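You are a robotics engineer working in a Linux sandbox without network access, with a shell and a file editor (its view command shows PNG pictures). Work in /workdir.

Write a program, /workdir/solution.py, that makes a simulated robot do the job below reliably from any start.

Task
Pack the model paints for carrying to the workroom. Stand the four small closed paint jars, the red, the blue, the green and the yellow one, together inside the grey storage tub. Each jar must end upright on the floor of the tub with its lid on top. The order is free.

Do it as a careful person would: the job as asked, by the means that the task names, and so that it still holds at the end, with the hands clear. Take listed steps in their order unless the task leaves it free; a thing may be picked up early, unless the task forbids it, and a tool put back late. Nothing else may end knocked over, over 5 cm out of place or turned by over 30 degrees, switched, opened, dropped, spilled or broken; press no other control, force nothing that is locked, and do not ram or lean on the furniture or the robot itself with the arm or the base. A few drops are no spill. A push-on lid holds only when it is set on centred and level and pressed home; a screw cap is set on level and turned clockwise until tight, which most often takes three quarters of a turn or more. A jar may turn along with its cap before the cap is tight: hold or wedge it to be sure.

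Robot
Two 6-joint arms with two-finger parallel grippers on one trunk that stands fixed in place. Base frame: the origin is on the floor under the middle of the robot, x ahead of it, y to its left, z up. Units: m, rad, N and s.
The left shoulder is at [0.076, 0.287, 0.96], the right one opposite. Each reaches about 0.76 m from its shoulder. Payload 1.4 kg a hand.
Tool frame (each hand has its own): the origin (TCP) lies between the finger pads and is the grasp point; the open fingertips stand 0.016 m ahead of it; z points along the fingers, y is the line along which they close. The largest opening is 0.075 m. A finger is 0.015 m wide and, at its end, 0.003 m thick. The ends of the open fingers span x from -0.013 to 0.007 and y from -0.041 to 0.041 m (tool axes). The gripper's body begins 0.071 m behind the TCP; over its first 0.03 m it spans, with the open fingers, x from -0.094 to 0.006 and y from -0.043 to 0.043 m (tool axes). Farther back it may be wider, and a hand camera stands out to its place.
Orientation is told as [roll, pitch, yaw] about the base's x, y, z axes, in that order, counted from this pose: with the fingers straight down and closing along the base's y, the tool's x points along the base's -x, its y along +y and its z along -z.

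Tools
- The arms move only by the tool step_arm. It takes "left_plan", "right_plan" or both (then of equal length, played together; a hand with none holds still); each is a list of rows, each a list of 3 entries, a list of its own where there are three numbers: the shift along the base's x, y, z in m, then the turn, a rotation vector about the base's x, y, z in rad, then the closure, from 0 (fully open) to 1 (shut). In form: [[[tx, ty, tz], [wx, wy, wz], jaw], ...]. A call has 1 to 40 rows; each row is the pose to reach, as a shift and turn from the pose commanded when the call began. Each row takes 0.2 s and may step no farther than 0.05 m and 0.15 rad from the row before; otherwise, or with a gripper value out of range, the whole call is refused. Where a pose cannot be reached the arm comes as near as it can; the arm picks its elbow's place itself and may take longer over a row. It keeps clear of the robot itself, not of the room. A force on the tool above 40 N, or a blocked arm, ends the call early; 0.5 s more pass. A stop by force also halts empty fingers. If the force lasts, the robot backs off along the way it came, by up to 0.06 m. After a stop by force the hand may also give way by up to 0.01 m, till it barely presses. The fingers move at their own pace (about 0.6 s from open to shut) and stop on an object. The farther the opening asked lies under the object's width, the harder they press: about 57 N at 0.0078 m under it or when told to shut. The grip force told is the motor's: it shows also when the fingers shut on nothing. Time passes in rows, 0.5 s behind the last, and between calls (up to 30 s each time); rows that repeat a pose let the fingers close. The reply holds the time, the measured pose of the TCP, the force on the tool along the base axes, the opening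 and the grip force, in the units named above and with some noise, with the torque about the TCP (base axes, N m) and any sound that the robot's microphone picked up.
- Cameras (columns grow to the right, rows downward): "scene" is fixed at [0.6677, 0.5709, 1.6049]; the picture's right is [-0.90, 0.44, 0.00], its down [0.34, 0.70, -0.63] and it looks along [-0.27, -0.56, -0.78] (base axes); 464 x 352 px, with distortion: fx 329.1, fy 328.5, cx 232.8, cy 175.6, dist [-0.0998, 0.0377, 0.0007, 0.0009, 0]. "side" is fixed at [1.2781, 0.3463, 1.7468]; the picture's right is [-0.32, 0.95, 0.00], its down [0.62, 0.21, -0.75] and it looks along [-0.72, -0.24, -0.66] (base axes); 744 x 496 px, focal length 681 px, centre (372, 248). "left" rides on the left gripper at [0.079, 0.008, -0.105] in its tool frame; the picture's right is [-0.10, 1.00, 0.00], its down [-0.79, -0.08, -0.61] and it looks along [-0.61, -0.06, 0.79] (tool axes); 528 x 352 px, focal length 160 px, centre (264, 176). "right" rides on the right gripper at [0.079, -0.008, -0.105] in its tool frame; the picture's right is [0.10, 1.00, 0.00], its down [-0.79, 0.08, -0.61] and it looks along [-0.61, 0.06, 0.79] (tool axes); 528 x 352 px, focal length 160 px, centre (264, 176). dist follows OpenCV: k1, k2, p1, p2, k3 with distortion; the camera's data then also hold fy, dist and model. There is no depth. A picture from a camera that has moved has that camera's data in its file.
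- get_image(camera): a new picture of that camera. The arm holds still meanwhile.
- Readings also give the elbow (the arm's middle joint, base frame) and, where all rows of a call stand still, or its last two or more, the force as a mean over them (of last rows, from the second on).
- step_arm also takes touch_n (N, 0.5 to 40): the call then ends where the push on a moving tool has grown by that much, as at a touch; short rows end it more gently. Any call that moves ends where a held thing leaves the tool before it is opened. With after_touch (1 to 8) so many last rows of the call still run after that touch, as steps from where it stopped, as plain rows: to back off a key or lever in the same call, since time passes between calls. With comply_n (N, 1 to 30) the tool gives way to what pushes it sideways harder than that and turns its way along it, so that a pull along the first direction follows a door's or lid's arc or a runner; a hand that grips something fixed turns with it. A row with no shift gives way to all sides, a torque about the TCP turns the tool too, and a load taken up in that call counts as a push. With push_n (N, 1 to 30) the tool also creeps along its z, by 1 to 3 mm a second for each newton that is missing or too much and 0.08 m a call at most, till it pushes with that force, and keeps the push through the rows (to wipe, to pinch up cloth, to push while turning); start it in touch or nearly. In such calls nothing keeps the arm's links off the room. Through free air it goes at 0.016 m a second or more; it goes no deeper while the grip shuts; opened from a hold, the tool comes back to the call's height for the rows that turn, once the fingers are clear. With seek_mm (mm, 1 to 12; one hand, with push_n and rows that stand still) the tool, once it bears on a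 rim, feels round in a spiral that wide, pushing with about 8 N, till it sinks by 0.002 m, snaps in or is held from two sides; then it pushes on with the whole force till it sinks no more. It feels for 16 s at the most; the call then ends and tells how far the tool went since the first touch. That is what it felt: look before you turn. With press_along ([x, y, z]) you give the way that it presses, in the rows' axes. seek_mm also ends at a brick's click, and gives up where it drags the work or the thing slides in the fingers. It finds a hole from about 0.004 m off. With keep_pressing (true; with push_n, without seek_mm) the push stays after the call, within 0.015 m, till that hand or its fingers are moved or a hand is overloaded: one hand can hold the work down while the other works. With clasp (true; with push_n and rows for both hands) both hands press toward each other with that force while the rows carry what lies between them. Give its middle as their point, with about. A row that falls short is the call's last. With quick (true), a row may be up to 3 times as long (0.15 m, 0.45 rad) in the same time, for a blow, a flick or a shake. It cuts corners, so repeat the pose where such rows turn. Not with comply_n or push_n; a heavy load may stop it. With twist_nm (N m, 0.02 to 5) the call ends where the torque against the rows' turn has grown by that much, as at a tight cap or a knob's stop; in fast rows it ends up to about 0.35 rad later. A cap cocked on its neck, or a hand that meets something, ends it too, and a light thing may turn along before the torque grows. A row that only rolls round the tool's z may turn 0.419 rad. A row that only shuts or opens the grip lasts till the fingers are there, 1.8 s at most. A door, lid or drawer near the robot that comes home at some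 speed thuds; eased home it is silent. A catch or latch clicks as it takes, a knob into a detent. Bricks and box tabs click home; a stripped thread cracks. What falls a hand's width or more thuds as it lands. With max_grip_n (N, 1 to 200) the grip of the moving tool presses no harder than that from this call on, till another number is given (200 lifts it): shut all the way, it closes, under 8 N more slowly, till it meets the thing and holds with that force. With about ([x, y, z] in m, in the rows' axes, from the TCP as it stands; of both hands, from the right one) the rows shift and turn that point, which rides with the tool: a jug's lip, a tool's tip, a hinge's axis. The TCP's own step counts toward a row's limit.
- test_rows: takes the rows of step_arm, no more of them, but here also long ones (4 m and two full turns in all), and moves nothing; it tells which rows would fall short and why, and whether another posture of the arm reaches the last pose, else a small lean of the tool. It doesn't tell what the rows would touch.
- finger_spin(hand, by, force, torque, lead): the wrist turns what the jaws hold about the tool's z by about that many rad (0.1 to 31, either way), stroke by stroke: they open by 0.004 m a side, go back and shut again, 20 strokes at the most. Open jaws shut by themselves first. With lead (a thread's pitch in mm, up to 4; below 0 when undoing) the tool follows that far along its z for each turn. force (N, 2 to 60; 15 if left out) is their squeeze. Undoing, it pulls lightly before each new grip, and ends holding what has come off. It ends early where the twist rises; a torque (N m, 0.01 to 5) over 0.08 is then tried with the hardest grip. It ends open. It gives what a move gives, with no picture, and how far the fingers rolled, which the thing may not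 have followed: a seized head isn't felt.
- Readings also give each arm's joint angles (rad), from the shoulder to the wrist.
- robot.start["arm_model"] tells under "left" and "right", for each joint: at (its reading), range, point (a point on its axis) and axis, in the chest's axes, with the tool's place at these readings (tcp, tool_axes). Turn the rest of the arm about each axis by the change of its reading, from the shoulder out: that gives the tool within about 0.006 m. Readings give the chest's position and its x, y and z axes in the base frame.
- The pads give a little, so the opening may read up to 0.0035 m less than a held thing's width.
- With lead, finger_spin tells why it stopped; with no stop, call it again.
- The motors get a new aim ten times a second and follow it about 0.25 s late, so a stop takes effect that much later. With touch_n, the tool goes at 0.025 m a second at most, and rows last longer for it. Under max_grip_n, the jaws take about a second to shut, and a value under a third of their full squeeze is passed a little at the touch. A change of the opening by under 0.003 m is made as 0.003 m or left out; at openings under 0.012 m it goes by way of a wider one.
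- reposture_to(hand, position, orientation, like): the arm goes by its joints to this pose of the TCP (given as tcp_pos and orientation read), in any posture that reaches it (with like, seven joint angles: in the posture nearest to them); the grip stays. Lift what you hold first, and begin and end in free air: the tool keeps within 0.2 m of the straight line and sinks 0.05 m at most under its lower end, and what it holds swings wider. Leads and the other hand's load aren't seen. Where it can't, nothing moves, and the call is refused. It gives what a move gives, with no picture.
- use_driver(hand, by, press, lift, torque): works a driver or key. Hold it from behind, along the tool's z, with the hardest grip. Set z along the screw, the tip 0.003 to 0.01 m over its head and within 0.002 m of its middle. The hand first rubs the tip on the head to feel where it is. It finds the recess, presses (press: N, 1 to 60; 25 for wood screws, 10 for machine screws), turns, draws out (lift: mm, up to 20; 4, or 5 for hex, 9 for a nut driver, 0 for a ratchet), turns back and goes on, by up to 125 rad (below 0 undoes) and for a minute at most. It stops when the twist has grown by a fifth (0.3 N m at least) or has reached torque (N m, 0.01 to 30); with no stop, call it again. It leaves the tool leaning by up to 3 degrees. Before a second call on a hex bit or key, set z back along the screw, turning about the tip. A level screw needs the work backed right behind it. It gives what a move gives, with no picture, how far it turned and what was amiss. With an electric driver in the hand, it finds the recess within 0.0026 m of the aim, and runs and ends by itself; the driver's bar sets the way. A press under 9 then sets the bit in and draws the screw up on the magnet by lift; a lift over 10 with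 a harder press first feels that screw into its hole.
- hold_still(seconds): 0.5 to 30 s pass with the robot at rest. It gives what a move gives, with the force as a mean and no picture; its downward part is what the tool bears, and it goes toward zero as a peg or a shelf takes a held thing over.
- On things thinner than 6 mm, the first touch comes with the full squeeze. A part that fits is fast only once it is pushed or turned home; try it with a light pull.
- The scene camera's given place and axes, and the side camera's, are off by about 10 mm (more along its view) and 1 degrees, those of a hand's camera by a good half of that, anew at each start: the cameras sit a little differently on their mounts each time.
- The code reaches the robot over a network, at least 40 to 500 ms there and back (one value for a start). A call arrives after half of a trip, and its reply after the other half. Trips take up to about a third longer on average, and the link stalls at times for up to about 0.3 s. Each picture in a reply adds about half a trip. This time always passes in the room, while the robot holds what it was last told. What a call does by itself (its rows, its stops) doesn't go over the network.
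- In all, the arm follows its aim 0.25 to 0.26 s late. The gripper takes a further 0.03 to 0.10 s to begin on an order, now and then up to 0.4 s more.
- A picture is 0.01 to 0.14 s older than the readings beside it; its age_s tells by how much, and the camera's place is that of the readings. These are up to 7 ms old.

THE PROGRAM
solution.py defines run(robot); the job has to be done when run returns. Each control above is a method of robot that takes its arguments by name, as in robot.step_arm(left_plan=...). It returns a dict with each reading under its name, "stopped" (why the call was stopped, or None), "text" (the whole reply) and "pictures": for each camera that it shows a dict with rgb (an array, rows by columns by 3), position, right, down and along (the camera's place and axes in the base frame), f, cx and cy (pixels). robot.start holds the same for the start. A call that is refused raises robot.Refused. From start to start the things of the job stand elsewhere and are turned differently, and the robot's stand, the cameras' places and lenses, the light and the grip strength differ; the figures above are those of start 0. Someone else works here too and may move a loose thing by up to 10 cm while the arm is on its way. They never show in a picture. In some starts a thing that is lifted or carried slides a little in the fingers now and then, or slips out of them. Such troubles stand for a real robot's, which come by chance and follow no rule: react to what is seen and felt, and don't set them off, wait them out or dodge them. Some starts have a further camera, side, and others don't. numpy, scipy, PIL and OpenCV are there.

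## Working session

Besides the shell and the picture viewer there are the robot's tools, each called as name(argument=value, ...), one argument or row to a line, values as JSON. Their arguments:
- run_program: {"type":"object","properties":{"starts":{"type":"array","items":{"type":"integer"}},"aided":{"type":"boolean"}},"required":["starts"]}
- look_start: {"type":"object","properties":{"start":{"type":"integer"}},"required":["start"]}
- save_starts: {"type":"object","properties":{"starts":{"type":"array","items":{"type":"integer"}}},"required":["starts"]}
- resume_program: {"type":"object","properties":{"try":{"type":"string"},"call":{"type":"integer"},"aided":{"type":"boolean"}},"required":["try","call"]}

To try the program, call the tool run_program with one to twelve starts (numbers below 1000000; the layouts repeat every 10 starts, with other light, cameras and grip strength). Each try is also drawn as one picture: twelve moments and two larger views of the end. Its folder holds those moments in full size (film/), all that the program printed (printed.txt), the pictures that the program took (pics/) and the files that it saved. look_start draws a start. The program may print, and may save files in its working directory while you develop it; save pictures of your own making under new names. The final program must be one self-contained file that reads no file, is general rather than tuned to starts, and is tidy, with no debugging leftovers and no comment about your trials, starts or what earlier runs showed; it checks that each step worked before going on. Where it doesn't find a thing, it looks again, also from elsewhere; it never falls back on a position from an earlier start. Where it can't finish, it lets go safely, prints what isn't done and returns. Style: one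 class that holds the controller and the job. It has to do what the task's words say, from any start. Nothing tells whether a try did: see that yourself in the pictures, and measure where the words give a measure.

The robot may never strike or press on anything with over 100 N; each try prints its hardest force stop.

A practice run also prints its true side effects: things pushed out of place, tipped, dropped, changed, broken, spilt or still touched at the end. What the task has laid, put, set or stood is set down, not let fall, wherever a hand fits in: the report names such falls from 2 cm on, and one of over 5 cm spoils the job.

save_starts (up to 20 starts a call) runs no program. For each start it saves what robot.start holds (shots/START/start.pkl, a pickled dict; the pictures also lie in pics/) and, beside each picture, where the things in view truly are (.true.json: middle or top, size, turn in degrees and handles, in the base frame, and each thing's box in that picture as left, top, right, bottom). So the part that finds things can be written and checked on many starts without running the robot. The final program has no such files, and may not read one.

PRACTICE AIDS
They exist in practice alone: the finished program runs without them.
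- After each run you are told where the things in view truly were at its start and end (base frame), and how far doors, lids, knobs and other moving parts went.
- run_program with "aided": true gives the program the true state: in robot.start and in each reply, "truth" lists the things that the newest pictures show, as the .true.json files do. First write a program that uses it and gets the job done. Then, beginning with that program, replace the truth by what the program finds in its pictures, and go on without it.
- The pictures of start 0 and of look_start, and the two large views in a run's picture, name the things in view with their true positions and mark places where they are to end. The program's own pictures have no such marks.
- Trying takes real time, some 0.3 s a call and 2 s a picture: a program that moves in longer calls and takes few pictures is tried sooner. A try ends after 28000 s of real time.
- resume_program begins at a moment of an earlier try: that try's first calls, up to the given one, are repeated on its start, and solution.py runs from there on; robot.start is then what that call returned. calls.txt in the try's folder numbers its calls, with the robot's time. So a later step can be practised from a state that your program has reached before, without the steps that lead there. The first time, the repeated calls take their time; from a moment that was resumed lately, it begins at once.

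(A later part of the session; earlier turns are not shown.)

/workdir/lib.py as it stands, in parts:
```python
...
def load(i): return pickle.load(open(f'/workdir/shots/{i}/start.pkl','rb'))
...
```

run_program(
  starts=[1100,2211,3322,4433,5544,6655,7766,8877],
)

```text
start 1100: the program ran to its end; ended at 237 s after 142 calls; force stops 0; side effects: none; picture: runs/012_start1100/film.png
truly, at the start (base frame, m): paint pot middle [0.403, -0.238, 0.78], turned -171.0 degrees; tub top [0.497, 0.007, 0.76], turned -11.0 degrees; paint pot middle [0.527, -0.233, 0.78], turned 68.0 degrees; paint pot middle [0.455, 0.176, 0.78], turned -91.0 degrees; paint pot middle [0.465, 0.38, 0.78], turned 46.0 degrees; storage tub middle [0.497, 0.007, 0.811], turned -11.0 degrees
truly, at the end (base frame, m): paint pot middle [0.528, -0.018, 0.784], turned 178.0 degrees; tub top [0.497, 0.007, 0.76], turned -11.0 degrees; paint pot middle [0.452, -0.049, 0.784], turned -173.0 degrees; paint pot middle [0.395, 0.028, 0.784], turned -177.0 degrees; paint pot middle [0.49, 0.077, 0.784], turned -39.0 degrees; storage tub middle [0.497, 0.007, 0.811], turned -11.0 degrees
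truly, parts that move: calculator zero key slides from 0 (shut) to 2 (open) mm: -0 at the start, -0 to -0 on the way, -0 at the end; calculator point key slides from 0 (shut) to 2 (open) mm: -0 at the start, -0 to -0 on the way, -0 at the end; calculator one key slides from 0 (shut) to 2 (open) mm: -0 at the start, -0 to -0 on the way, -0 at the end; calculator equals key slides from 0 (shut) to 2 (open) mm: -0 at the start, -0 to -0 on the way, -0 at the end; calculator two key slides from 0 (shut) to 2 (open) mm: -0 at the start, -0 to -0 on the way, -0 at the end; calculator plus key slides from 0 (shut) to 2 (open) mm: -0 at the start, -0 to -0 on the way, -0 at the end; calculator three key slides from 0 (shut) to 2 (open) mm: -0 at the start, -0 to -0 on the way, -0 at the end; calculator four key slides from 0 (shut) to 2 (open) mm: -0 at the start, -0 to -0 on the way, -0 at the end
Done: all four jars stand upright in the tub.

start 2211: the program ran to its end; ended at 328 s after 204 calls; force stops 0; side effects: none; picture: runs/012_start2211/film.png
truly, at the start (base frame, m): paint pot middle [0.521, -0.285, 0.78], turned 73.0 degrees; tub top [0.426, -0.022, 0.76], turned -10.0 degrees; paint pot middle [0.419, -0.286, 0.78], turned 122.0 degrees; paint pot middle [0.55, 0.305, 0.78], turned 57.0 degrees; paint pot middle [0.379, 0.28, 0.78], turned -86.0 degrees; storage tub middle [0.426, -0.022, 0.811], turned -10.0 degrees
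truly, at the end (base frame, m): paint pot middle [0.504, -0.102, 0.784], turned -124.0 degrees; tub top [0.426, -0.022, 0.76], turned -10.0 degrees; paint pot middle [0.337, -0.024, 0.784], turned 24.0 degrees; paint pot middle [0.43, -0.042, 0.784], turned 72.0 degrees; paint pot middle [0.444, 0.033, 0.784], turned -176.0 degrees; desk lamp middle [0.655, -0.4, 1.041], turned 90.0 degrees; storage tub middle [0.426, -0.022, 0.811], turned -10.0 degrees; usb stick middle [0.64, -0.21, 0.76], turned 160.0 degrees; model lorry middle [0.67, 0.25, 0.776], turned 110.0 degrees; desk lamp switch middle [0.692, -0.37, 0.783], turned to -0.0 degrees (shut 0.0, open 40.0)
truly, parts that move: desk lamp switch turns from 0 (shut) to 40 (open) degrees: -0 at the start, -0 to -0 on the way, -0 at the end; desk lamp arm turns from -15 (shut) to 35 (open) degrees: 0.1 at the start, 0.1 to 0.1 on the way, 0.1 at the end; calculator zero key slides from 0 (shut) to 2 (open) mm: -0 at the start, -0 to -0 on the way, -0 at the end; calculator point key slides from 0 (shut) to 2 (open) mm: -0 at the start, -0 to -0 on the way, -0 at the end; calculator one key slides from 0 (shut) to 2 (open) mm: -0 at the start, -0 to -0 on the way, -0 at the end; calculator equals key slides from 0 (shut) to 2 (open) mm: -0 at the start, -0 to -0 on the way, -0 at the end; calculator two key slides from 0 (shut) to 2 (open) mm: -0 at the start, -0 to -0 on the way, -0 at the end; calculator four key slides from 0 (shut) to 2 (open) mm: -0 at the start, -0 to -0 on the way, -0 at the end
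Done: all four jars stand upright in the tub.

start 3322: the program ran to its end; ended at 252 s after 164 calls; force stops 0; side effects: none; picture: runs/012_start3322/film.png
truly, at the start (base frame, m): paint pot middle [0.453, -0.402, 0.78], turned -66.0 degrees; tub top [0.549, 0.032, 0.76], turned 172.0 degrees; paint pot middle [0.623, -0.353, 0.78], turned -145.0 degrees; paint pot middle [0.521, 0.275, 0.78], turned -7.0 degrees; paint pot middle [0.558, 0.397, 0.78], turned 91.0 degrees; storage tub middle [0.549, 0.032, 0.811], turned 172.0 degrees
truly, at the end (base frame, m): paint pot middle [0.508, -0.022, 0.784], turned 41.0 degrees; tub top [0.549, 0.032, 0.76], turned 172.0 degrees; paint pot middle [0.594, 0.021, 0.784], turned -132.0 degrees; paint pot middle [0.447, 0.047, 0.784], turned -7.0 degrees; paint pot middle [0.524, 0.102, 0.784], turned -112.0 degrees; storage tub middle [0.549, 0.032, 0.811], turned 172.0 degrees
truly, parts that move: calculator zero key slides from 0 (shut) to 2 (open) mm: -0 at the start, -0 to -0 on the way, -0 at the end; calculator point key slides from 0 (shut) to 2 (open) mm: -0 at the start, -0 to -0 on the way, -0 at the end; calculator one key slides from 0 (shut) to 2 (open) mm: -0 at the start, -0 to -0 on the way, -0 at the end; calculator equals key slides from 0 (shut) to 2 (open) mm: -0 at the start, -0 to -0 on the way, -0 at the end; calculator two key slides from 0 (shut) to 2 (open) mm: -0 at the start, -0 to -0 on the way, -0 at the end; calculator plus key slides from 0 (shut) to 2 (open) mm: -0 at the start, -0 to -0 on the way, -0 at the end; calculator three key slides from 0 (shut) to 2 (open) mm: -0 at the start, -0 to -0 on the way, -0 at the end; calculator four key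 slides from 0 (shut) to 2 (open) mm: -0 at the start, -0 to -0 on the way, -0 at the end
Done: all four jars stand upright in the tub.

start 4433: the program ran to its end; ended at 194 s after 147 calls; force stops 0; side effects: none; picture: runs/012_start4433/film.png
truly, at the start (base frame, m): paint pot middle [0.483, -0.383, 0.78], turned -32.0 degrees; tub top [0.514, -0.084, 0.76], turned -95.0 degrees; paint pot middle [0.461, -0.283, 0.78], turned -177.0 degrees; paint pot middle [0.558, 0.17, 0.78], turned 75.0 degrees; paint pot middle [0.369, 0.315, 0.78], turned -86.0 degrees; storage tub middle [0.514, -0.084, 0.811], turned -95.0 degrees
truly, at the end (base frame, m): paint pot middle [0.449, -0.058, 0.784], turned -22.0 degrees; tub top [0.514, -0.084, 0.76], turned -95.0 degrees; paint pot middle [0.46, -0.147, 0.784], turned -83.0 degrees; paint pot middle [0.548, -0.096, 0.784], turned 25.0 degrees; paint pot middle [0.495, 0.019, 0.784], turned 176.0 degrees; storage tub middle [0.514, -0.084, 0.811], turned -95.0 degrees
truly, parts that move: desk lamp switch turns from 0 (shut) to 40 (open) degrees: -0 at the start, -0 to -0 on the way, -0 at the end; calculator plus key slides from 0 (shut) to 2 (open) mm: -0 at the start, -0 to -0 on the way, -0 at the end; calculator equals key slides from 0 (shut) to 2 (open) mm: -0 at the start, -0 to -0 on the way, -0 at the end; calculator point key slides from 0 (shut) to 2 (open) mm: -0 at the start, -0 to -0 on the way, -0 at the end; calculator zero key slides from 0 (shut) to 2 (open) mm: -0 at the start, -0 to -0 on the way, -0 at the end; calculator minus key slides from 0 (shut) to 2 (open) mm: -0 at the start, -0 to -0 on the way, -0 at the end; calculator three key slides from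 0 (shut) to 2 (open) mm: -0 at the start, -0 to -0 on the way, -0 at the end; desk lamp arm turns from -15 (shut) to 35 (open) degrees: 0.1 at the start, 0.1 to 0.1 on the way, 0.1 at the end
Done: all four jars stand upright in the tub.

start 5544: the program ran to its end; ended at 339 s after 269 calls; force stops 0; side effects: none; picture: runs/012_start5544/film.png
truly, at the start (base frame, m): paint pot middle [0.436, -0.206, 0.78], turned -173.0 degrees; tub top [0.58, 0.0, 0.76], turned 90.0 degrees; paint pot middle [0.586, -0.182, 0.78], turned -179.0 degrees; paint pot middle [0.592, 0.363, 0.78], turned 118.0 degrees; paint pot middle [0.5, 0.183, 0.78], turned 170.0 degrees; storage tub middle [0.58, 0.0, 0.811], turned 90.0 degrees
truly, at the end (base frame, m): paint pot middle [0.589, 0.087, 0.784], turned -153.0 degrees; tub top [0.58, 0.0, 0.76], turned 90.0 degrees; paint pot middle [0.553, 0.004, 0.784], turned -159.0 degrees; paint pot middle [0.599, -0.091, 0.784], turned 43.0 degrees; paint pot middle [0.652, -0.006, 0.784], turned -128.0 degrees
truly, parts that move: calculator zero key slides from 0 (shut) to 2 (open) mm: -0 at the start, -0 to -0 on the way, -0 at the end; calculator point key slides from 0 (shut) to 2 (open) mm: -0 at the start, -0 to -0 on the way, -0 at the end; calculator one key slides from 0 (shut) to 2 (open) mm: -0 at the start, -0 to -0 on the way, -0 at the end; calculator equals key slides from 0 (shut) to 2 (open) mm: -0 at the start, -0 to -0 on the way, -0 at the end; calculator two key slides from 0 (shut) to 2 (open) mm: -0 at the start, -0 to -0 on the way, -0 at the end; calculator plus key slides from 0 (shut) to 2 (open) mm: -0 at the start, -0 to -0 on the way, -0 at the end; calculator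 three key slides from 0 (shut) to 2 (open) mm: -0 at the start, -0 to -0 on the way, -0 at the end; calculator minus key slides from 0 (shut) to 2 (open) mm: -0 at the start, -0 to -0 on the way, -0 at the end
Done: all four jars stand upright in the tub.

start 6655: the program ran to its end; ended at 228 s after 144 calls; force stops 0; side effects: none; picture: runs/012_start6655/film.png
truly, at the start (base frame, m): paint pot middle [0.449, -0.231, 0.78], turned 85.0 degrees; tub top [0.472, -0.003, 0.76], turned -5.0 degrees; paint pot middle [0.595, -0.254, 0.78], turned -141.0 degrees; paint pot middle [0.515, 0.362, 0.78], turned -157.0 degrees; paint pot middle [0.537, 0.217, 0.78], turned 92.0 degrees; storage tub middle [0.472, -0.003, 0.811], turned -5.0 degrees
truly, at the end (base frame, m): paint pot middle [0.418, -0.064, 0.784], turned 163.0 degrees; tub top [0.472, -0.003, 0.76], turned -5.0 degrees; paint pot middle [0.511, -0.024, 0.784], turned -151.0 degrees; paint pot middle [0.37, 0.023, 0.784], turned 134.0 degrees; paint pot middle [0.448, 0.062, 0.784], turned -56.0 degrees; storage tub middle [0.472, -0.003, 0.811], turned -5.0 degrees
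truly, parts that move: desk lamp switch turns from 0 (shut) to 40 (open) degrees: -0 at the start, -0 to -0 on the way, -0 at the end; desk lamp arm turns from -15 (shut) to 35 (open) degrees: 0.1 at the start, 0.1 to 0.1 on the way, 0.1 at the end; calculator plus key slides from 0 (shut) to 2 (open) mm: -0 at the start, -0 to -0 on the way, -0 at the end; calculator minus key slides from 0 (shut) to 2 (open) mm: -0 at the start, -0 to -0 on the way, -0 at the end; calculator equals key slides from 0 (shut) to 2 (open) mm: -0 at the start, -0 to -0 on the way, -0 at the end; calculator point key slides from 0 (shut) to 2 (open) mm: -0 at the start, -0 to -0 on the way, -0 at the end; calculator zero key slides from 0 (shut) to 2 (open) mm: -0 at the start, -0 to -0 on the way, -0 at the end; calculator three key slides from 0 (shut) to 2 (open) mm: -0 at the start, -0 to -0 on the way, -0 at the end
Done: all four jars stand upright in the tub.

start 7766: the program ran to its end; ended at 215 s after 150 calls; force stops 0; side effects: none; picture: runs/012_start7766/film.png
truly, at the start (base frame, m): paint pot middle [0.439, -0.262, 0.78], turned 38.0 degrees; tub top [0.421, 0.018, 0.76], turned -175.0 degrees; paint pot middle [0.508, -0.289, 0.78], turned 146.0 degrees; paint pot middle [0.551, 0.203, 0.78], turned -64.0 degrees; paint pot middle [0.449, 0.173, 0.78], turned -88.0 degrees; storage tub middle [0.421, 0.018, 0.811], turned -175.0 degrees; desk lamp arm middle [0.646, -0.134, 1.292], turned to 0.1 degrees (shut -15.0, open 35.0); usb stick middle [0.64, -0.26, 0.76], turned 160.0 degrees; model lorry middle [0.67, 0.2, 0.776], turned 110.0 degrees
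truly, at the end (base frame, m): paint pot middle [0.443, 0.007, 0.784], turned 42.0 degrees; tub top [0.421, 0.018, 0.76], turned -175.0 degrees; paint pot middle [0.355, -0.039, 0.784], turned -114.0 degrees; paint pot middle [0.359, 0.049, 0.784], turned -88.0 degrees; paint pot middle [0.501, 0.072, 0.784], turned 92.0 degrees; desk lamp middle [0.655, -0.45, 1.041], turned 90.0 degrees; usb stick middle [0.64, -0.26, 0.76], turned 160.0 degrees; storage tub middle [0.421, 0.018, 0.811], turned -175.0 degrees; desk lamp arm middle [0.646, -0.134, 1.292], turned to 0.1 degrees (shut -15.0, open 35.0); desk lamp switch middle [0.692, -0.42, 0.783], turned to -0.0 degrees (shut 0.0, open 40.0); model lorry middle [0.67, 0.2, 0.776], turned 110.0 degrees
truly, parts that move: desk lamp arm turns from -15 (shut) to 35 (open) degrees: 0.1 at the start, 0.1 to 0.1 on the way, 0.1 at the end; desk lamp switch turns from 0 (shut) to 40 (open) degrees: -0 at the start, -0 to -0 on the way, -0 at the end; calculator plus key slides from 0 (shut) to 2 (open) mm: -0 at the start, -0 to -0 on the way, -0 at the end; calculator minus key slides from 0 (shut) to 2 (open) mm: -0 at the start, -0 to -0 on the way, -0 at the end; calculator equals key slides from 0 (shut) to 2 (open) mm: -0 at the start, -0 to -0 on the way, -0 at the end; calculator point key slides from 0 (shut) to 2 (open) mm: -0 at the start, -0 to -0 on the way, -0 at the end; calculator zero key slides from 0 (shut) to 2 (open) mm: -0 at the start, -0 to -0 on the way, -0 at the end; calculator three key slides from 0 (shut) to 2 (open) mm: -0 at the start, -0 to -0 on the way, -0 at the end
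Done: all four jars stand upright in the tub.

start 8877: the program ran to its end; ended at 237 s after 154 calls; force stops 0; side effects: none; picture: runs/012_start8877/film.png
truly, at the start (base frame, m): paint pot middle [0.559, -0.297, 0.78], turned 78.0 degrees; tub top [0.429, 0.026, 0.76], turned -89.0 degrees; paint pot middle [0.513, -0.195, 0.78], turned -142.0 degrees; paint pot middle [0.562, 0.227, 0.78], turned -147.0 degrees; paint pot middle [0.499, 0.351, 0.78], turned 172.0 degrees; storage tub middle [0.429, 0.026, 0.811], turned -89.0 degrees; desk lamp middle [0.655, -0.45, 1.041], turned 90.0 degrees
truly, at the end (base frame, m): paint pot middle [0.447, -0.078, 0.784], turned -108.0 degrees; tub top [0.429, 0.026, 0.76], turned -89.0 degrees; paint pot middle [0.365, 0.027, 0.784], turned -97.0 degrees; paint pot middle [0.395, 0.115, 0.784], turned 57.0 degrees; paint pot middle [0.447, 0.026, 0.784], turned 70.0 degrees; storage tub middle [0.429, 0.026, 0.811], turned -89.0 degrees; desk lamp middle [0.655, -0.45, 1.041], turned 90.0 degrees; usb stick middle [0.64, -0.26, 0.76], turned 160.0 degrees; desk lamp arm middle [0.646, -0.134, 1.292], turned to 0.1 degrees (shut -15.0, open 35.0); model lorry middle [0.67, 0.2, 0.776], turned 110.0 degrees; desk lamp switch middle [0.692, -0.42, 0.783], turned to -0.0 degrees (shut 0.0, open 40.0)
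truly, parts that move: desk lamp switch turns from 0 (shut) to 40 (open) degrees: -0 at the start, -0 to -0 on the way, -0 at the end; desk lamp arm turns from -15 (shut) to 35 (open) degrees: 0.1 at the start, 0.1 to 0.1 on the way, 0.1 at the end; calculator zero key slides from 0 (shut) to 2 (open) mm: -0 at the start, -0 to -0 on the way, -0 at the end; calculator point key slides from 0 (shut) to 2 (open) mm: -0 at the start, -0 to -0 on the way, -0 at the end; calculator one key slides from 0 (shut) to 2 (open) mm: -0 at the start, -0 to -0 on the way, -0 at the end; calculator equals key slides from 0 (shut) to 2 (open) mm: -0 at the start, -0 to -0 on the way, -0 at the end; calculator two key slides from 0 (shut) to 2 (open) mm: -0 at the start, -0 to -0 on the way, -0 at the end; calculator four key slides from 0 (shut) to 2 (open) mm: -0 at the start, -0 to -0 on the way, -0 at the end
Done: all four jars stand upright in the tub.
```

```bash
cd /workdir && ls runs/012_start5544; awk '{$1="";$2="";print}' runs/012_*/calls.txt | sort | uniq -c; cat runs/012_start5544/pics/$(ls runs/012_start5544/pics | grep left.json | sed -n 6p) | cut -c1-700; python3 - <<'E'
import glob
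for d in sorted(glob.glob('/workdir/runs/012_*')):
    print(d[-9:],[f.split('/')[-1][:3] for f in sorted(glob.glob(d+'/pics/*scene.png'))])
E
```

```text
calls.txt
film
film.png
pics
printed.txt
solution.py
    370   s get_image
   1004   s step_arm
{"position": [0.4658, 0.3499, 0.8618], "right": [-0.0617, 0.9972, 0.0415], "down": [0.336, -0.0184, 0.9417], "along": [0.9399, 0.072, -0.334], "f": 160.2, "cx": 264.0, "cy": 176.0, "age_s": 0.019}
start1100 ['000', '006', '166']
start2211 ['000', '006', '039', '046', '070', '077', '231']
start3322 ['000', '006', '189']
start4433 ['000', '006', '168']
start5544 ['000', '006', '249', '302']
start6655 ['000', '006', '168']
start7766 ['000', '005', '172']
start8877 ['000', '005', '177']
```

View /workdir/runs/012_start5544/film.png

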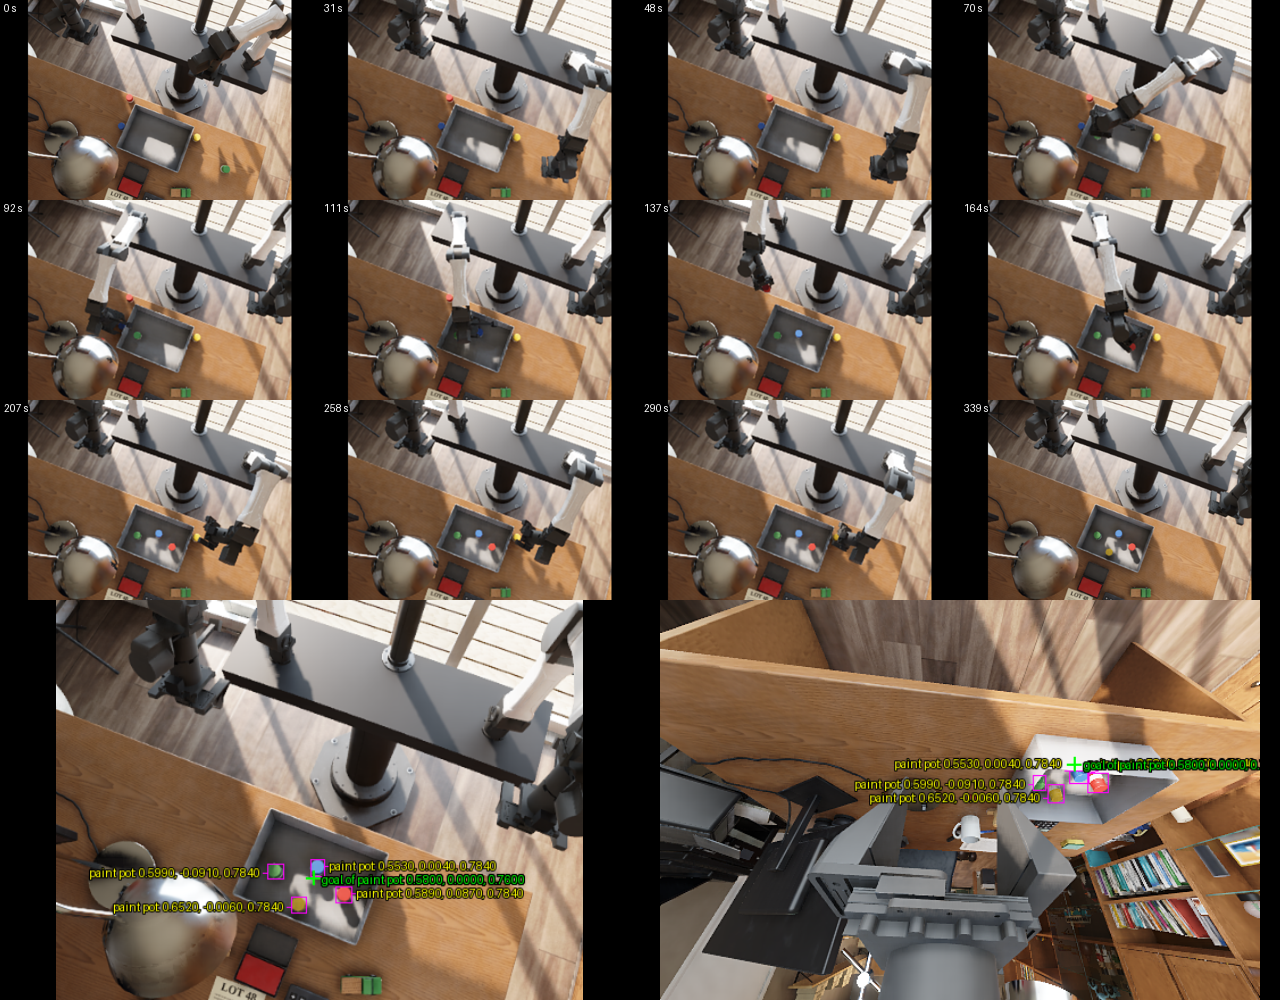

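run_program(
  starts=[9988,10099,31418,27189,50504,60606,70701,80803],
)

```text
start 9988: the program ran to its end; ended at 537 s after 338 calls; force stops 0; side effects: none; picture: runs/013_start9988/film.png
truly, at the start (base frame, m): paint pot middle [0.414, -0.396, 0.78], turned 18.0 degrees; tub top [0.478, -0.034, 0.76], turned -14.0 degrees; paint pot middle [0.546, -0.359, 0.78], turned 66.0 degrees; paint pot middle [0.435, 0.219, 0.78], turned 172.0 degrees; paint pot middle [0.466, 0.163, 0.78], turned -93.0 degrees; storage tub middle [0.478, -0.034, 0.811], turned -14.0 degrees
truly, at the end (base frame, m): paint pot middle [0.397, -0.083, 0.784], turned 93.0 degrees; tub top [0.478, -0.04, 0.76], turned -15.0 degrees; paint pot middle [0.492, -0.058, 0.784], turned 77.0 degrees; paint pot middle [0.444, 0.036, 0.784], turned 24.0 degrees; paint pot middle [0.383, -0.014, 0.784], turned -164.0 degrees; storage tub middle [0.478, -0.04, 0.811], turned -15.0 degrees
truly, parts that move: desk lamp switch turns from 0 (shut) to 40 (open) degrees: -0 at the start, -0 to -0 on the way, -0 at the end; calculator plus key slides from 0 (shut) to 2 (open) mm: -0 at the start, -0 to -0 on the way, -0 at the end; calculator equals key slides from 0 (shut) to 2 (open) mm: -0 at the start, -0 to -0 on the way, -0 at the end; calculator point key slides from 0 (shut) to 2 (open) mm: -0 at the start, -0 to -0 on the way, -0 at the end; calculator minus key slides from 0 (shut) to 2 (open) mm: -0 at the start, -0 to -0 on the way, -0 at the end; calculator zero key slides from 0 (shut) to 2 (open) mm: -0 at the start, -0 to -0 on the way, -0 at the end; calculator three key slides from 0 (shut) to 2 (open) mm: -0 at the start, -0 to -0 on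 the way, -0 at the end; calculator one key slides from 0 (shut) to 2 (open) mm: -0 at the start, -0 to -0 on the way, -0 at the end
Done: all four jars stand upright in the tub.

start 10099: the program ran to its end; ended at 272 s after 173 calls; force stops 0; side effects: none; picture: runs/013_start10099/film.png
truly, at the start (base frame, m): paint pot middle [0.511, -0.373, 0.78], turned -3.0 degrees; tub top [0.508, -0.034, 0.76], turned 93.0 degrees; paint pot middle [0.543, -0.261, 0.78], turned -152.0 degrees; paint pot middle [0.572, 0.242, 0.78], turned 66.0 degrees; paint pot middle [0.418, 0.175, 0.78], turned -31.0 degrees; storage tub middle [0.508, -0.034, 0.811], turned 93.0 degrees
truly, at the end (base frame, m): paint pot middle [0.503, -0.137, 0.784], turned 171.0 degrees; tub top [0.508, -0.034, 0.76], turned 93.0 degrees; paint pot middle [0.495, -0.03, 0.784], turned 135.0 degrees; paint pot middle [0.56, 0.041, 0.784], turned 26.0 degrees; paint pot middle [0.469, 0.063, 0.784], turned -161.0 degrees; storage tub middle [0.508, -0.034, 0.811], turned 93.0 degrees
truly, parts that move: desk lamp switch turns from 0 (shut) to 40 (open) degrees: -0 at the start, -0 to -0 on the way, -0 at the end; desk lamp arm turns from -15 (shut) to 35 (open) degrees: 0.1 at the start, 0.1 to 0.1 on the way, 0.1 at the end; calculator plus key slides from 0 (shut) to 2 (open) mm: -0 at the start, -0 to -0 on the way, -0 at the end; calculator equals key slides from 0 (shut) to 2 (open) mm: -0 at the start, -0 to -0 on the way, -0 at the end; calculator minus key slides from 0 (shut) to 2 (open) mm: -0 at the start, -0 to -0 on the way, -0 at the end; calculator point key slides from 0 (shut) to 2 (open) mm: -0 at the start, -0 to -0 on the way,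 -0 at the end; calculator three key slides from 0 (shut) to 2 (open) mm: -0 at the start, -0 to -0 on the way, -0 at the end; calculator zero key slides from 0 (shut) to 2 (open) mm: -0 at the start, -0 to -0 on the way, -0 at the end
Done: all four jars stand upright in the tub.

start 31418: the program ran to its end; ended at 203 s after 132 calls; force stops 0; side effects: none; picture: runs/013_start31418/film.png
truly, at the start (base frame, m): paint pot middle [0.414, -0.396, 0.78], turned 18.0 degrees; tub top [0.478, -0.034, 0.76], turned -15.0 degrees; paint pot middle [0.546, -0.359, 0.78], turned 66.0 degrees; paint pot middle [0.435, 0.219, 0.78], turned 172.0 degrees; paint pot middle [0.466, 0.163, 0.78], turned -93.0 degrees; storage tub middle [0.478, -0.034, 0.811], turned -15.0 degrees
truly, at the end (base frame, m): paint pot middle [0.396, -0.078, 0.784], turned 97.0 degrees; tub top [0.478, -0.034, 0.76], turned -14.0 degrees; paint pot middle [0.494, -0.055, 0.784], turned 76.0 degrees; paint pot middle [0.381, 0.003, 0.784], turned 62.0 degrees; paint pot middle [0.458, 0.037, 0.784], turned 133.0 degrees; storage tub middle [0.478, -0.034, 0.811], turned -14.0 degrees
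truly, parts that move: desk lamp switch turns from 0 (shut) to 40 (open) degrees: -0 at the start, -0 to -0 on the way, -0 at the end; calculator plus key slides from 0 (shut) to 2 (open) mm: -0 at the start, -0 to -0 on the way, -0 at the end; calculator equals key slides from 0 (shut) to 2 (open) mm: -0 at the start, -0 to -0 on the way, -0 at the end; calculator point key slides from 0 (shut) to 2 (open) mm: -0 at the start, -0 to -0 on the way, -0 at the end; calculator minus key slides from 0 (shut) to 2 (open) mm: -0 at the start, -0 to -0 on the way, -0 at the end; calculator three key slides from 0 (shut) to 2 (open) mm: -0 at the start, -0 to -0 on the way, -0 at the end; calculator zero key slides from 0 (shut) to 2 (open) mm: -0 at the start, -0 to -0 on the way, -0 at the end; calculator one key slides from 0 (shut) to 2 (open) mm: -0 at the start, -0 to -0 on the way, -0 at the end
Done: all four jars stand upright in the tub.

start 27189: the program ran to its end; ended at 207 s after 143 calls; force stops 0; side effects: none; picture: runs/013_start27189/film.png
truly, at the start (base frame, m): paint pot middle [0.511, -0.373, 0.78], turned -3.0 degrees; tub top [0.508, -0.034, 0.76], turned 93.0 degrees; paint pot middle [0.543, -0.261, 0.78], turned -152.0 degrees; paint pot middle [0.572, 0.242, 0.78], turned 66.0 degrees; paint pot middle [0.418, 0.175, 0.78], turned -31.0 degrees; storage tub middle [0.508, -0.034, 0.811], turned 93.0 degrees
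truly, at the end (base frame, m): paint pot middle [0.498, -0.134, 0.784], turned 113.0 degrees; tub top [0.508, -0.033, 0.76], turned 93.0 degrees; paint pot middle [0.496, -0.036, 0.784], turned 133.0 degrees; paint pot middle [0.44, 0.033, 0.784], turned -38.0 degrees; paint pot middle [0.535, 0.053, 0.784], turned 150.0 degrees; storage tub middle [0.508, -0.033, 0.811], turned 93.0 degrees
truly, parts that move: desk lamp switch turns from 0 (shut) to 40 (open) degrees: -0 at the start, -0 to -0 on the way, -0 at the end; desk lamp arm turns from -15 (shut) to 35 (open) degrees: 0.1 at the start, 0.1 to 0.1 on the way, 0.1 at the end; calculator plus key slides from 0 (shut) to 2 (open) mm: -0 at the start, -0 to -0 on the way, -0 at the end; calculator equals key slides from 0 (shut) to 2 (open) mm: -0 at the start, -0 to -0 on the way, -0 at the end; calculator minus key slides from 0 (shut) to 2 (open) mm: -0 at the start, -0 to -0 on the way, -0 at the end; calculator point key slides from 0 (shut) to 2 (open) mm: -0 at the start, -0 to -0 on the way, -0 at the end; calculator three key slides from 0 (shut) to 2 (open) mm: -0 at the start, -0 to -0 on the way, -0 at the end; calculator zero key slides from 0 (shut) to 2 (open) mm: -0 at the start, -0 to -0 on the way, -0 at the end
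Done: all four jars stand upright in the tub.

start 50504: the program ran to its end; ended at 277 s after 159 calls; force stops 0; side effects: none; picture: runs/013_start50504/film.png
truly, at the start (base frame, m): paint pot middle [0.436, -0.206, 0.78], turned -173.0 degrees; tub top [0.58, 0.0, 0.76], turned 90.0 degrees; paint pot middle [0.586, -0.182, 0.78], turned -179.0 degrees; paint pot middle [0.592, 0.363, 0.78], turned 118.0 degrees; paint pot middle [0.5, 0.183, 0.78], turned 170.0 degrees; storage tub middle [0.58, 0.0, 0.811], turned 90.0 degrees
truly, at the end (base frame, m): paint pot middle [0.568, 0.083, 0.784], turned -150.0 degrees; tub top [0.58, 0.0, 0.76], turned 90.0 degrees; paint pot middle [0.553, -0.098, 0.784], turned -3.0 degrees; paint pot middle [0.603, -0.04, 0.784], turned 49.0 degrees; paint pot middle [0.533, -0.008, 0.784], turned 149.0 degrees
truly, parts that move: calculator zero key slides from 0 (shut) to 2 (open) mm: -0 at the start, -0 to -0 on the way, -0 at the end; calculator point key slides from 0 (shut) to 2 (open) mm: -0 at the start, -0 to -0 on the way, -0 at the end; calculator one key slides from 0 (shut) to 2 (open) mm: -0 at the start, -0 to -0 on the way, -0 at the end; calculator equals key slides from 0 (shut) to 2 (open) mm: -0 at the start, -0 to -0 on the way, -0 at the end; calculator two key slides from 0 (shut) to 2 (open) mm: -0 at the start, -0 to -0 on the way, -0 at the end; calculator four key slides from 0 (shut) to 2 (open) mm: -0 at the start, -0 to -0 on the way, -0 at the end; calculator plus key slides from 0 (shut) to 2 (open) mm: -0 at the start, -0 to -0 on the way, -0 at the end; calculator three key slides from 0 (shut) to 2 (open) mm: -0 at the start, -0 to -0 on the way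, -0 at the end
Done: all four jars stand upright in the tub.

start 60606: the program ran to its end; ended at 244 s after 186 calls; force stops 0; side effects: none; picture: runs/013_start60606/film.png
truly, at the start (base frame, m): paint pot middle [0.439, -0.262, 0.78], turned 38.0 degrees; tub top [0.421, 0.018, 0.76], turned -175.0 degrees; paint pot middle [0.508, -0.289, 0.78], turned 146.0 degrees; paint pot middle [0.551, 0.203, 0.78], turned -64.0 degrees; paint pot middle [0.449, 0.173, 0.78], turned -88.0 degrees; storage tub middle [0.421, 0.018, 0.811], turned -175.0 degrees; computer power button middle [0.642, -0.574, 0.891], slid to -0.0 (shut 0.0, open 0.002)
truly, at the end (base frame, m): paint pot middle [0.44, 0.004, 0.784], turned 41.0 degrees; tub top [0.421, 0.017, 0.76], turned -175.0 degrees; paint pot middle [0.356, -0.038, 0.784], turned -114.0 degrees; paint pot middle [0.309, 0.04, 0.784], turned -143.0 degrees; paint pot middle [0.502, 0.07, 0.784], turned 53.0 degrees; computer power button middle [0.642, -0.574, 0.891], slid to -0.0 (shut 0.0, open 0.002); desk lamp middle [0.655, -0.45, 1.041], turned 90.0 degrees; usb stick middle [0.64, -0.26, 0.76], turned 160.0 degrees; storage tub middle [0.421, 0.017, 0.811], turned -175.0 degrees; desk lamp arm middle [0.646, -0.134, 1.292], turned to 0.1 degrees (shut -15.0, open 35.0); desk lamp switch middle [0.692, -0.42, 0.783], turned to -0.0 degrees (shut 0.0, open 40.0)
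truly, parts that move: computer power button slides from 0 (shut) to 2 (open) mm: -0 at the start, -0 to -0 on the way, -0 at the end; desk lamp switch turns from 0 (shut) to 40 (open) degrees: -0 at the start, -0 to -0 on the way, -0 at the end; desk lamp arm turns from -15 (shut) to 35 (open) degrees: 0.1 at the start, 0.1 to 0.1 on the way, 0.1 at the end; calculator plus key slides from 0 (shut) to 2 (open) mm: -0 at the start, -0 to -0 on the way, -0 at the end; calculator minus key slides from 0 (shut) to 2 (open) mm: -0 at the start, -0 to -0 on the way, -0 at the end; calculator equals key slides from 0 (shut) to 2 (open) mm: -0 at the start, -0 to -0 on the way, -0 at the end; calculator point key slides from 0 (shut) to 2 (open) mm: -0 at the start, -0 to -0 on the way, -0 at the end; calculator zero key slides from 0 (shut) to 2 (open) mm: -0 at the start, -0 to -0 on the way, -0 at the end
Done: all four jars stand upright in the tub.

start 70701: the program ran to its end; ended at 217 s after 146 calls; force stops 0; side effects: none; picture: runs/013_start70701/film.png
truly, at the start (base frame, m): paint pot middle [0.521, -0.285, 0.78], turned 73.0 degrees; tub top [0.426, -0.022, 0.76], turned -10.0 degrees; paint pot middle [0.419, -0.286, 0.78], turned 122.0 degrees; paint pot middle [0.55, 0.305, 0.78], turned 57.0 degrees; paint pot middle [0.379, 0.28, 0.78], turned -86.0 degrees; storage tub middle [0.426, -0.022, 0.811], turned -10.0 degrees; computer power button middle [0.642, -0.524, 0.891], slid to -0.0 (shut 0.0, open 0.002)
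truly, at the end (base frame, m): paint pot middle [0.377, -0.078, 0.784], turned -162.0 degrees; tub top [0.426, -0.022, 0.76], turned -10.0 degrees; paint pot middle [0.494, -0.097, 0.784], turned -157.0 degrees; paint pot middle [0.449, -0.009, 0.784], turned 37.0 degrees; paint pot middle [0.373, 0.054, 0.784], turned -180.0 degrees; computer power button middle [0.642, -0.524, 0.891], slid to -0.0 (shut 0.0, open 0.002); desk lamp middle [0.655, -0.4, 1.041], turned 90.0 degrees; storage tub middle [0.426, -0.022, 0.811], turned -10.0 degrees; usb stick middle [0.64, -0.21, 0.76], turned 160.0 degrees; desk lamp switch middle [0.692, -0.37, 0.783], turned to -0.0 degrees (shut 0.0, open 40.0); model lorry middle [0.67, 0.25, 0.776], turned 110.0 degrees
truly, parts that move: computer power button slides from 0 (shut) to 2 (open) mm: -0 at the start, -0 to -0 on the way, -0 at the end; desk lamp switch turns from 0 (shut) to 40 (open) degrees: -0 at the start, -0 to -0 on the way, -0 at the end; calculator zero key slides from 0 (shut) to 2 (open) mm: -0 at the start, -0 to -0 on the way, -0 at the end; calculator point key slides from 0 (shut) to 2 (open) mm: -0 at the start, -0 to -0 on the way, -0 at the end; calculator one key slides from 0 (shut) to 2 (open) mm: -0 at the start, -0 to -0 on the way, -0 at the end; calculator equals key slides from 0 (shut) to 2 (open) mm: -0 at the start, -0 to -0 on the way, -0 at the end; calculator two key slides from 0 (shut) to 2 (open) mm: -0 at the start, -0 to -0 on the way, -0 at the end; calculator four key slides from 0 (shut) to 2 (open) mm: -0 at the start, -0 to -0 on the way, -0 at the end
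Done: all four jars stand upright in the tub.

start 80803: the program ran to its end; ended at 179 s after 134 calls; force stops 0; side effects: none; picture: runs/013_start80803/film.png
truly, at the start (base frame, m): paint pot middle [0.483, -0.383, 0.78], turned -32.0 degrees; tub top [0.514, -0.084, 0.76], turned -95.0 degrees; paint pot middle [0.461, -0.283, 0.78], turned -177.0 degrees; paint pot middle [0.558, 0.17, 0.78], turned 75.0 degrees; paint pot middle [0.369, 0.315, 0.78], turned -86.0 degrees; storage tub middle [0.514, -0.084, 0.811], turned -95.0 degrees
truly, at the end (base frame, m): paint pot middle [0.45, -0.06, 0.784], turned -4.0 degrees; tub top [0.514, -0.084, 0.76], turned -95.0 degrees; paint pot middle [0.462, -0.145, 0.784], turned -79.0 degrees; paint pot middle [0.541, -0.091, 0.784], turned 24.0 degrees; paint pot middle [0.495, 0.021, 0.784], turned 178.0 degrees; storage tub middle [0.514, -0.084, 0.811], turned -95.0 degrees; usb stick middle [0.69, -0.31, 0.76], turned 160.0 degrees
truly, parts that move: desk lamp switch turns from 0 (shut) to 40 (open) degrees: -0 at the start, -0 to -0 on the way, -0 at the end; calculator plus key slides from 0 (shut) to 2 (open) mm: -0 at the start, -0 to -0 on the way, -0 at the end; calculator equals key slides from 0 (shut) to 2 (open) mm: -0 at the start, -0 to -0 on the way, -0 at the end; calculator point key slides from 0 (shut) to 2 (open) mm: -0 at the start, -0 to -0 on the way, -0 at the end; calculator zero key slides from 0 (shut) to 2 (open) mm: -0 at the start, -0 to -0 on the way, -0 at the end; calculator minus key slides from 0 (shut) to 2 (open) mm: -0 at the start, -0 to -0 on the way, -0 at the end; calculator three key slides from 0 (shut) to 2 (open) mm: -0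 at the start, -0 to -0 on the way, -0 at the end; calculator times key slides from 0 (shut) to 2 (open) mm: -0 at the start, -0 to -0 on the way, -0 at the end
Done: all four jars stand upright in the tub.
```

View /workdir/runs/013_start9988/film.png

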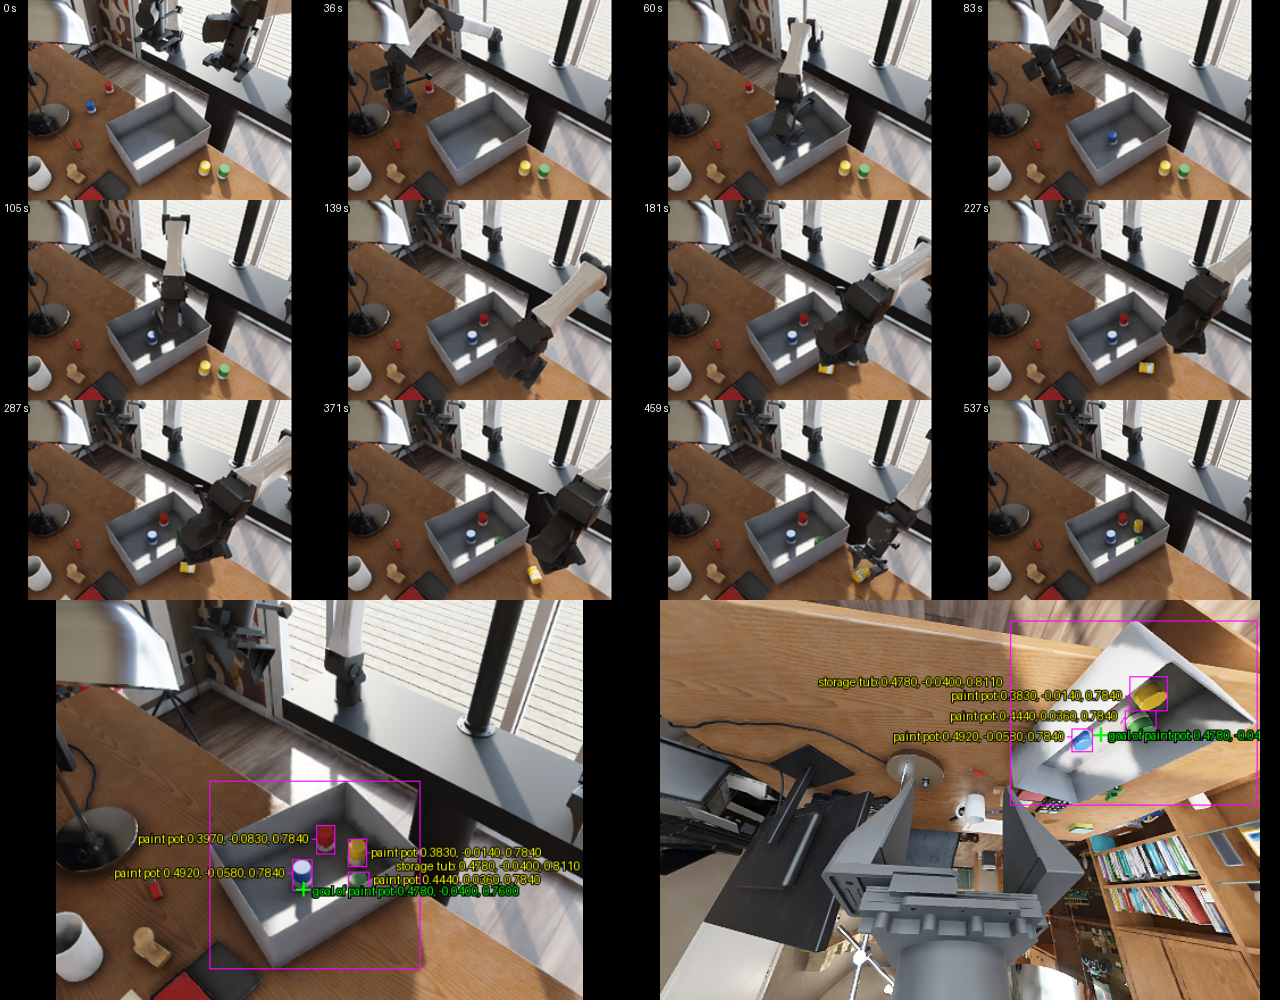

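```bash
cd /workdir && cp solution.py final_v4.py && cp -r src src_v4 && python3 - <<'E'
import glob
for d in sorted(glob.glob('/workdir/runs/013_*')):
    print(d[-10:],[f.split('/')[-1][:3] for f in sorted(glob.glob(d+'/pics/*scene.png'))])
E
cat > plain.py <<'E'
import sys,glob,cv2,numpy as np,json
# hand-camera pictures of a plain try between two picture numbers
d,a,b=sys.argv[1],int(sys.argv[2]),int(sys.argv[3]);ims=[]
for f in sorted(glob.glob('runs/%s/pics/*.png'%d)):
    n=f.split('/')[-1]
    if a<=int(n[:3])<=b and sys.argv[4] in n:
        im=cv2.resize(cv2.imread(f)[:280,54:474],(264,176),interpolation=cv2.INTER_AREA);p=json.load(open(f[:-3]+'json'))['position']
        cv2.putText(im,'%s %.2f %.2f %.2f'%(n[:3],*p),(4,14),0,.5,(0,255,255),1);ims.append(im)
while len(ims)%6: ims.append(ims[0]*0)
cv2.imwrite('view/z.png',np.vstack([np.hstack(ims[i:i+6]) for i in range(0,len(ims),6)]));print(len(ims))
E
python3 plain.py 013_start9988 8 400 left
```

```text
start10099 ['000', '006', '124', '197']
start27189 ['000', '006', '166']
start31418 ['000', '006', '153']
start50504 ['000', '006', '186']
start60606 ['000', '005', '211']
start70701 ['000', '005', '168']
start80803 ['000', '006', '154']
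_start9988 ['000', '006', '122', '307', '374']
66
```

View /workdir/view/z.png

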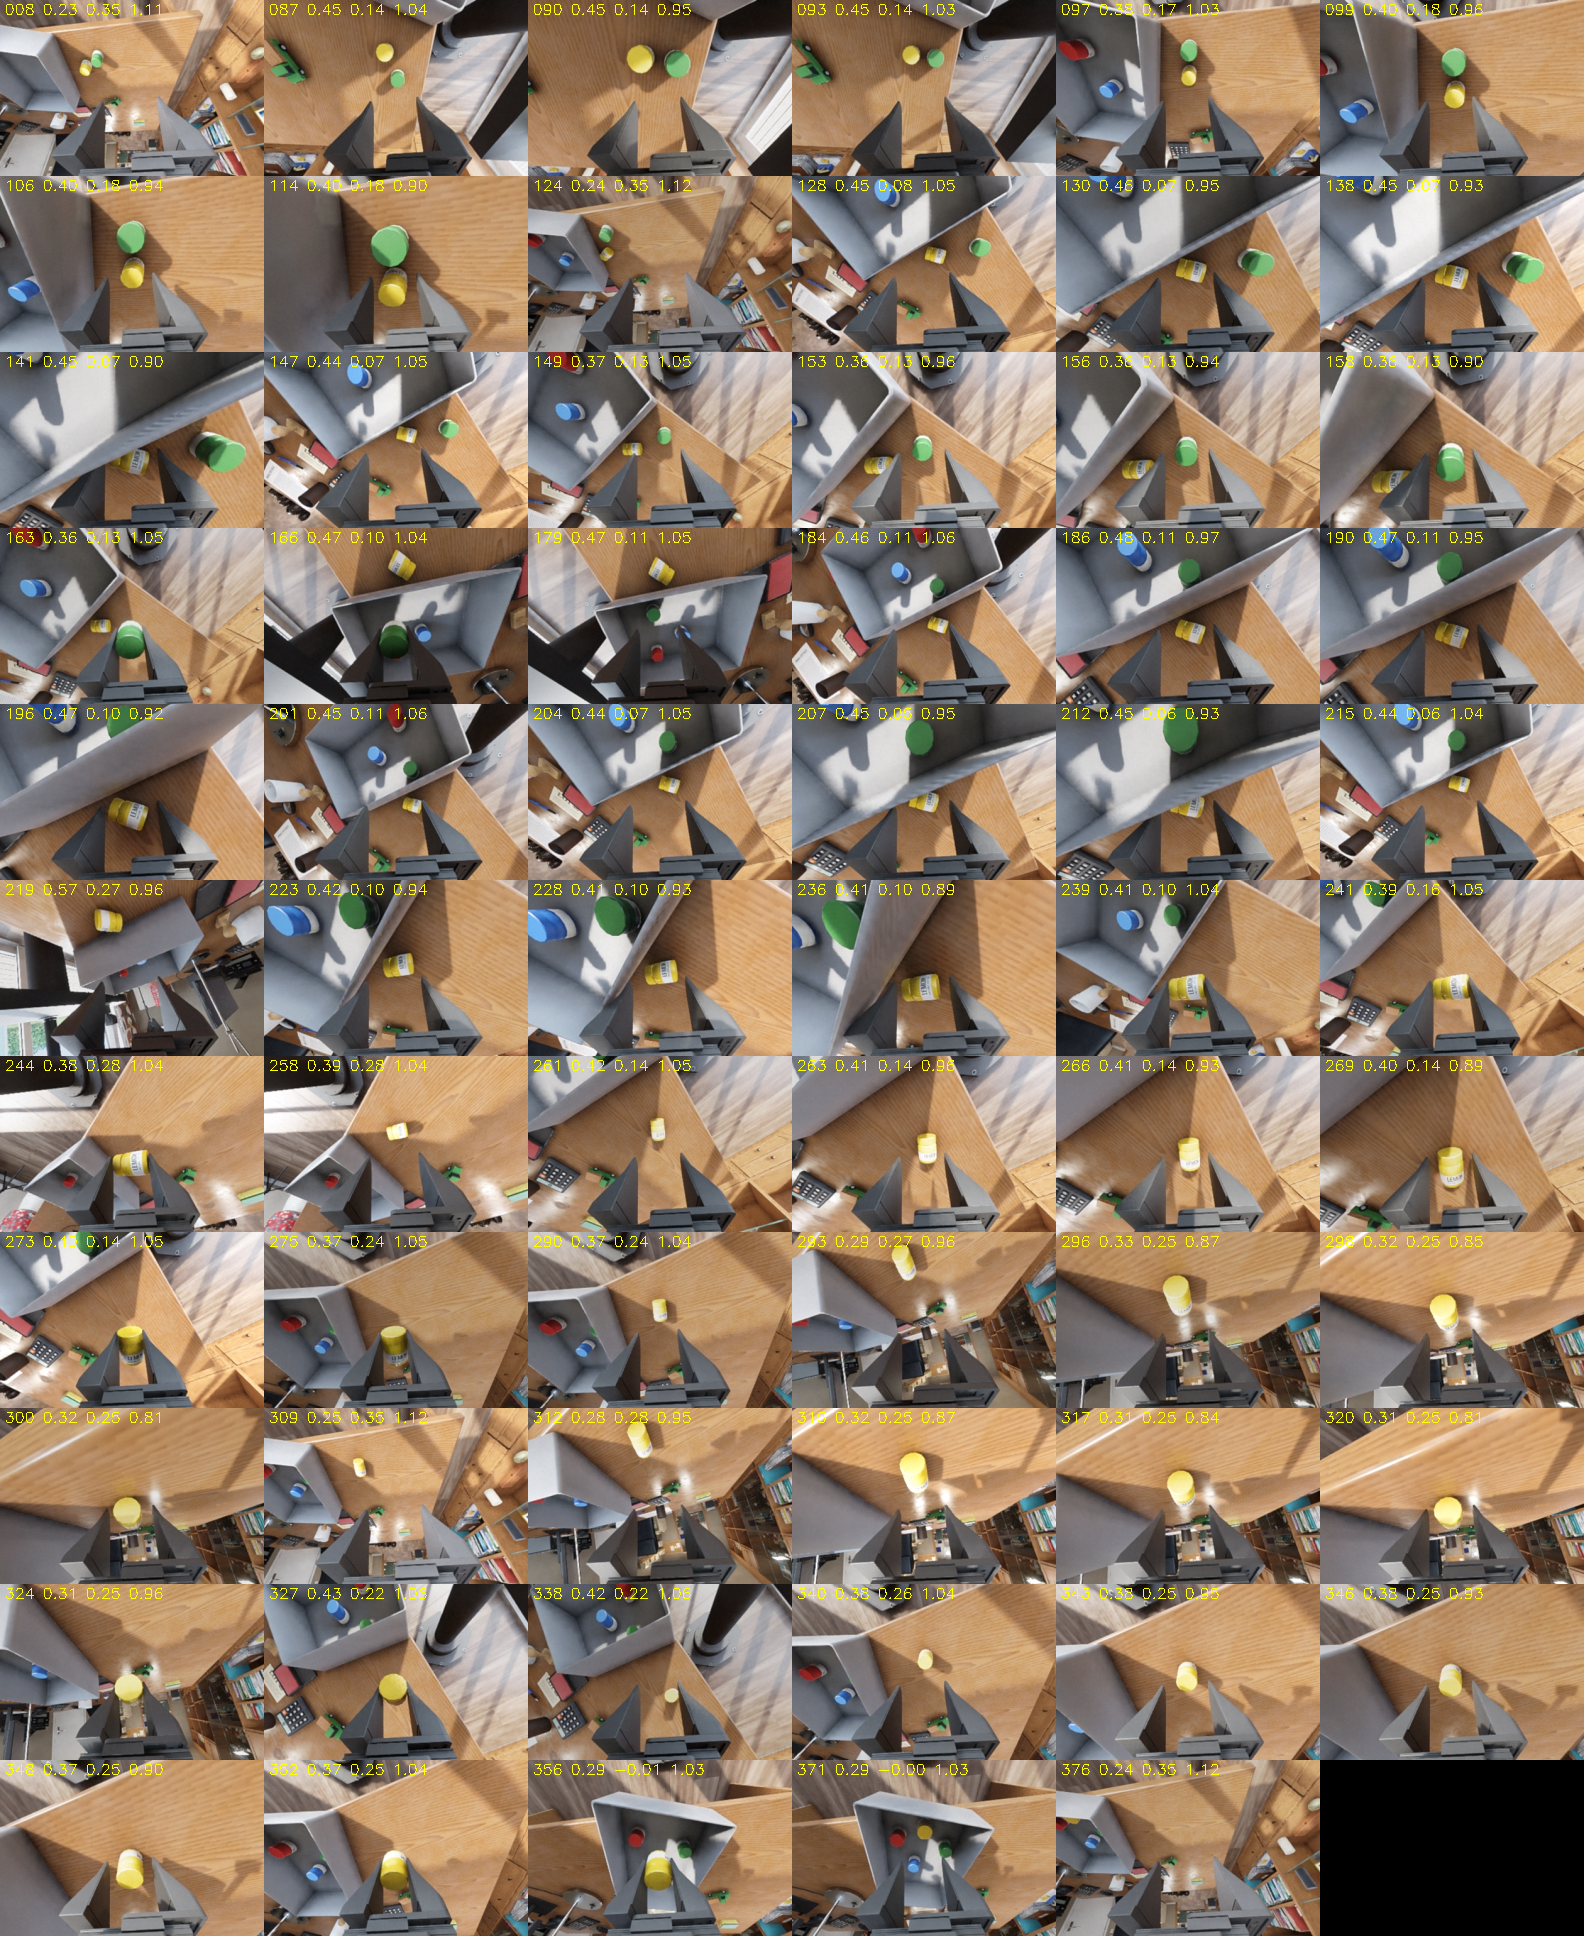

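```bash
cd /workdir && cat src/*.py trace.py > solution.py
```

```text
(no output)
```

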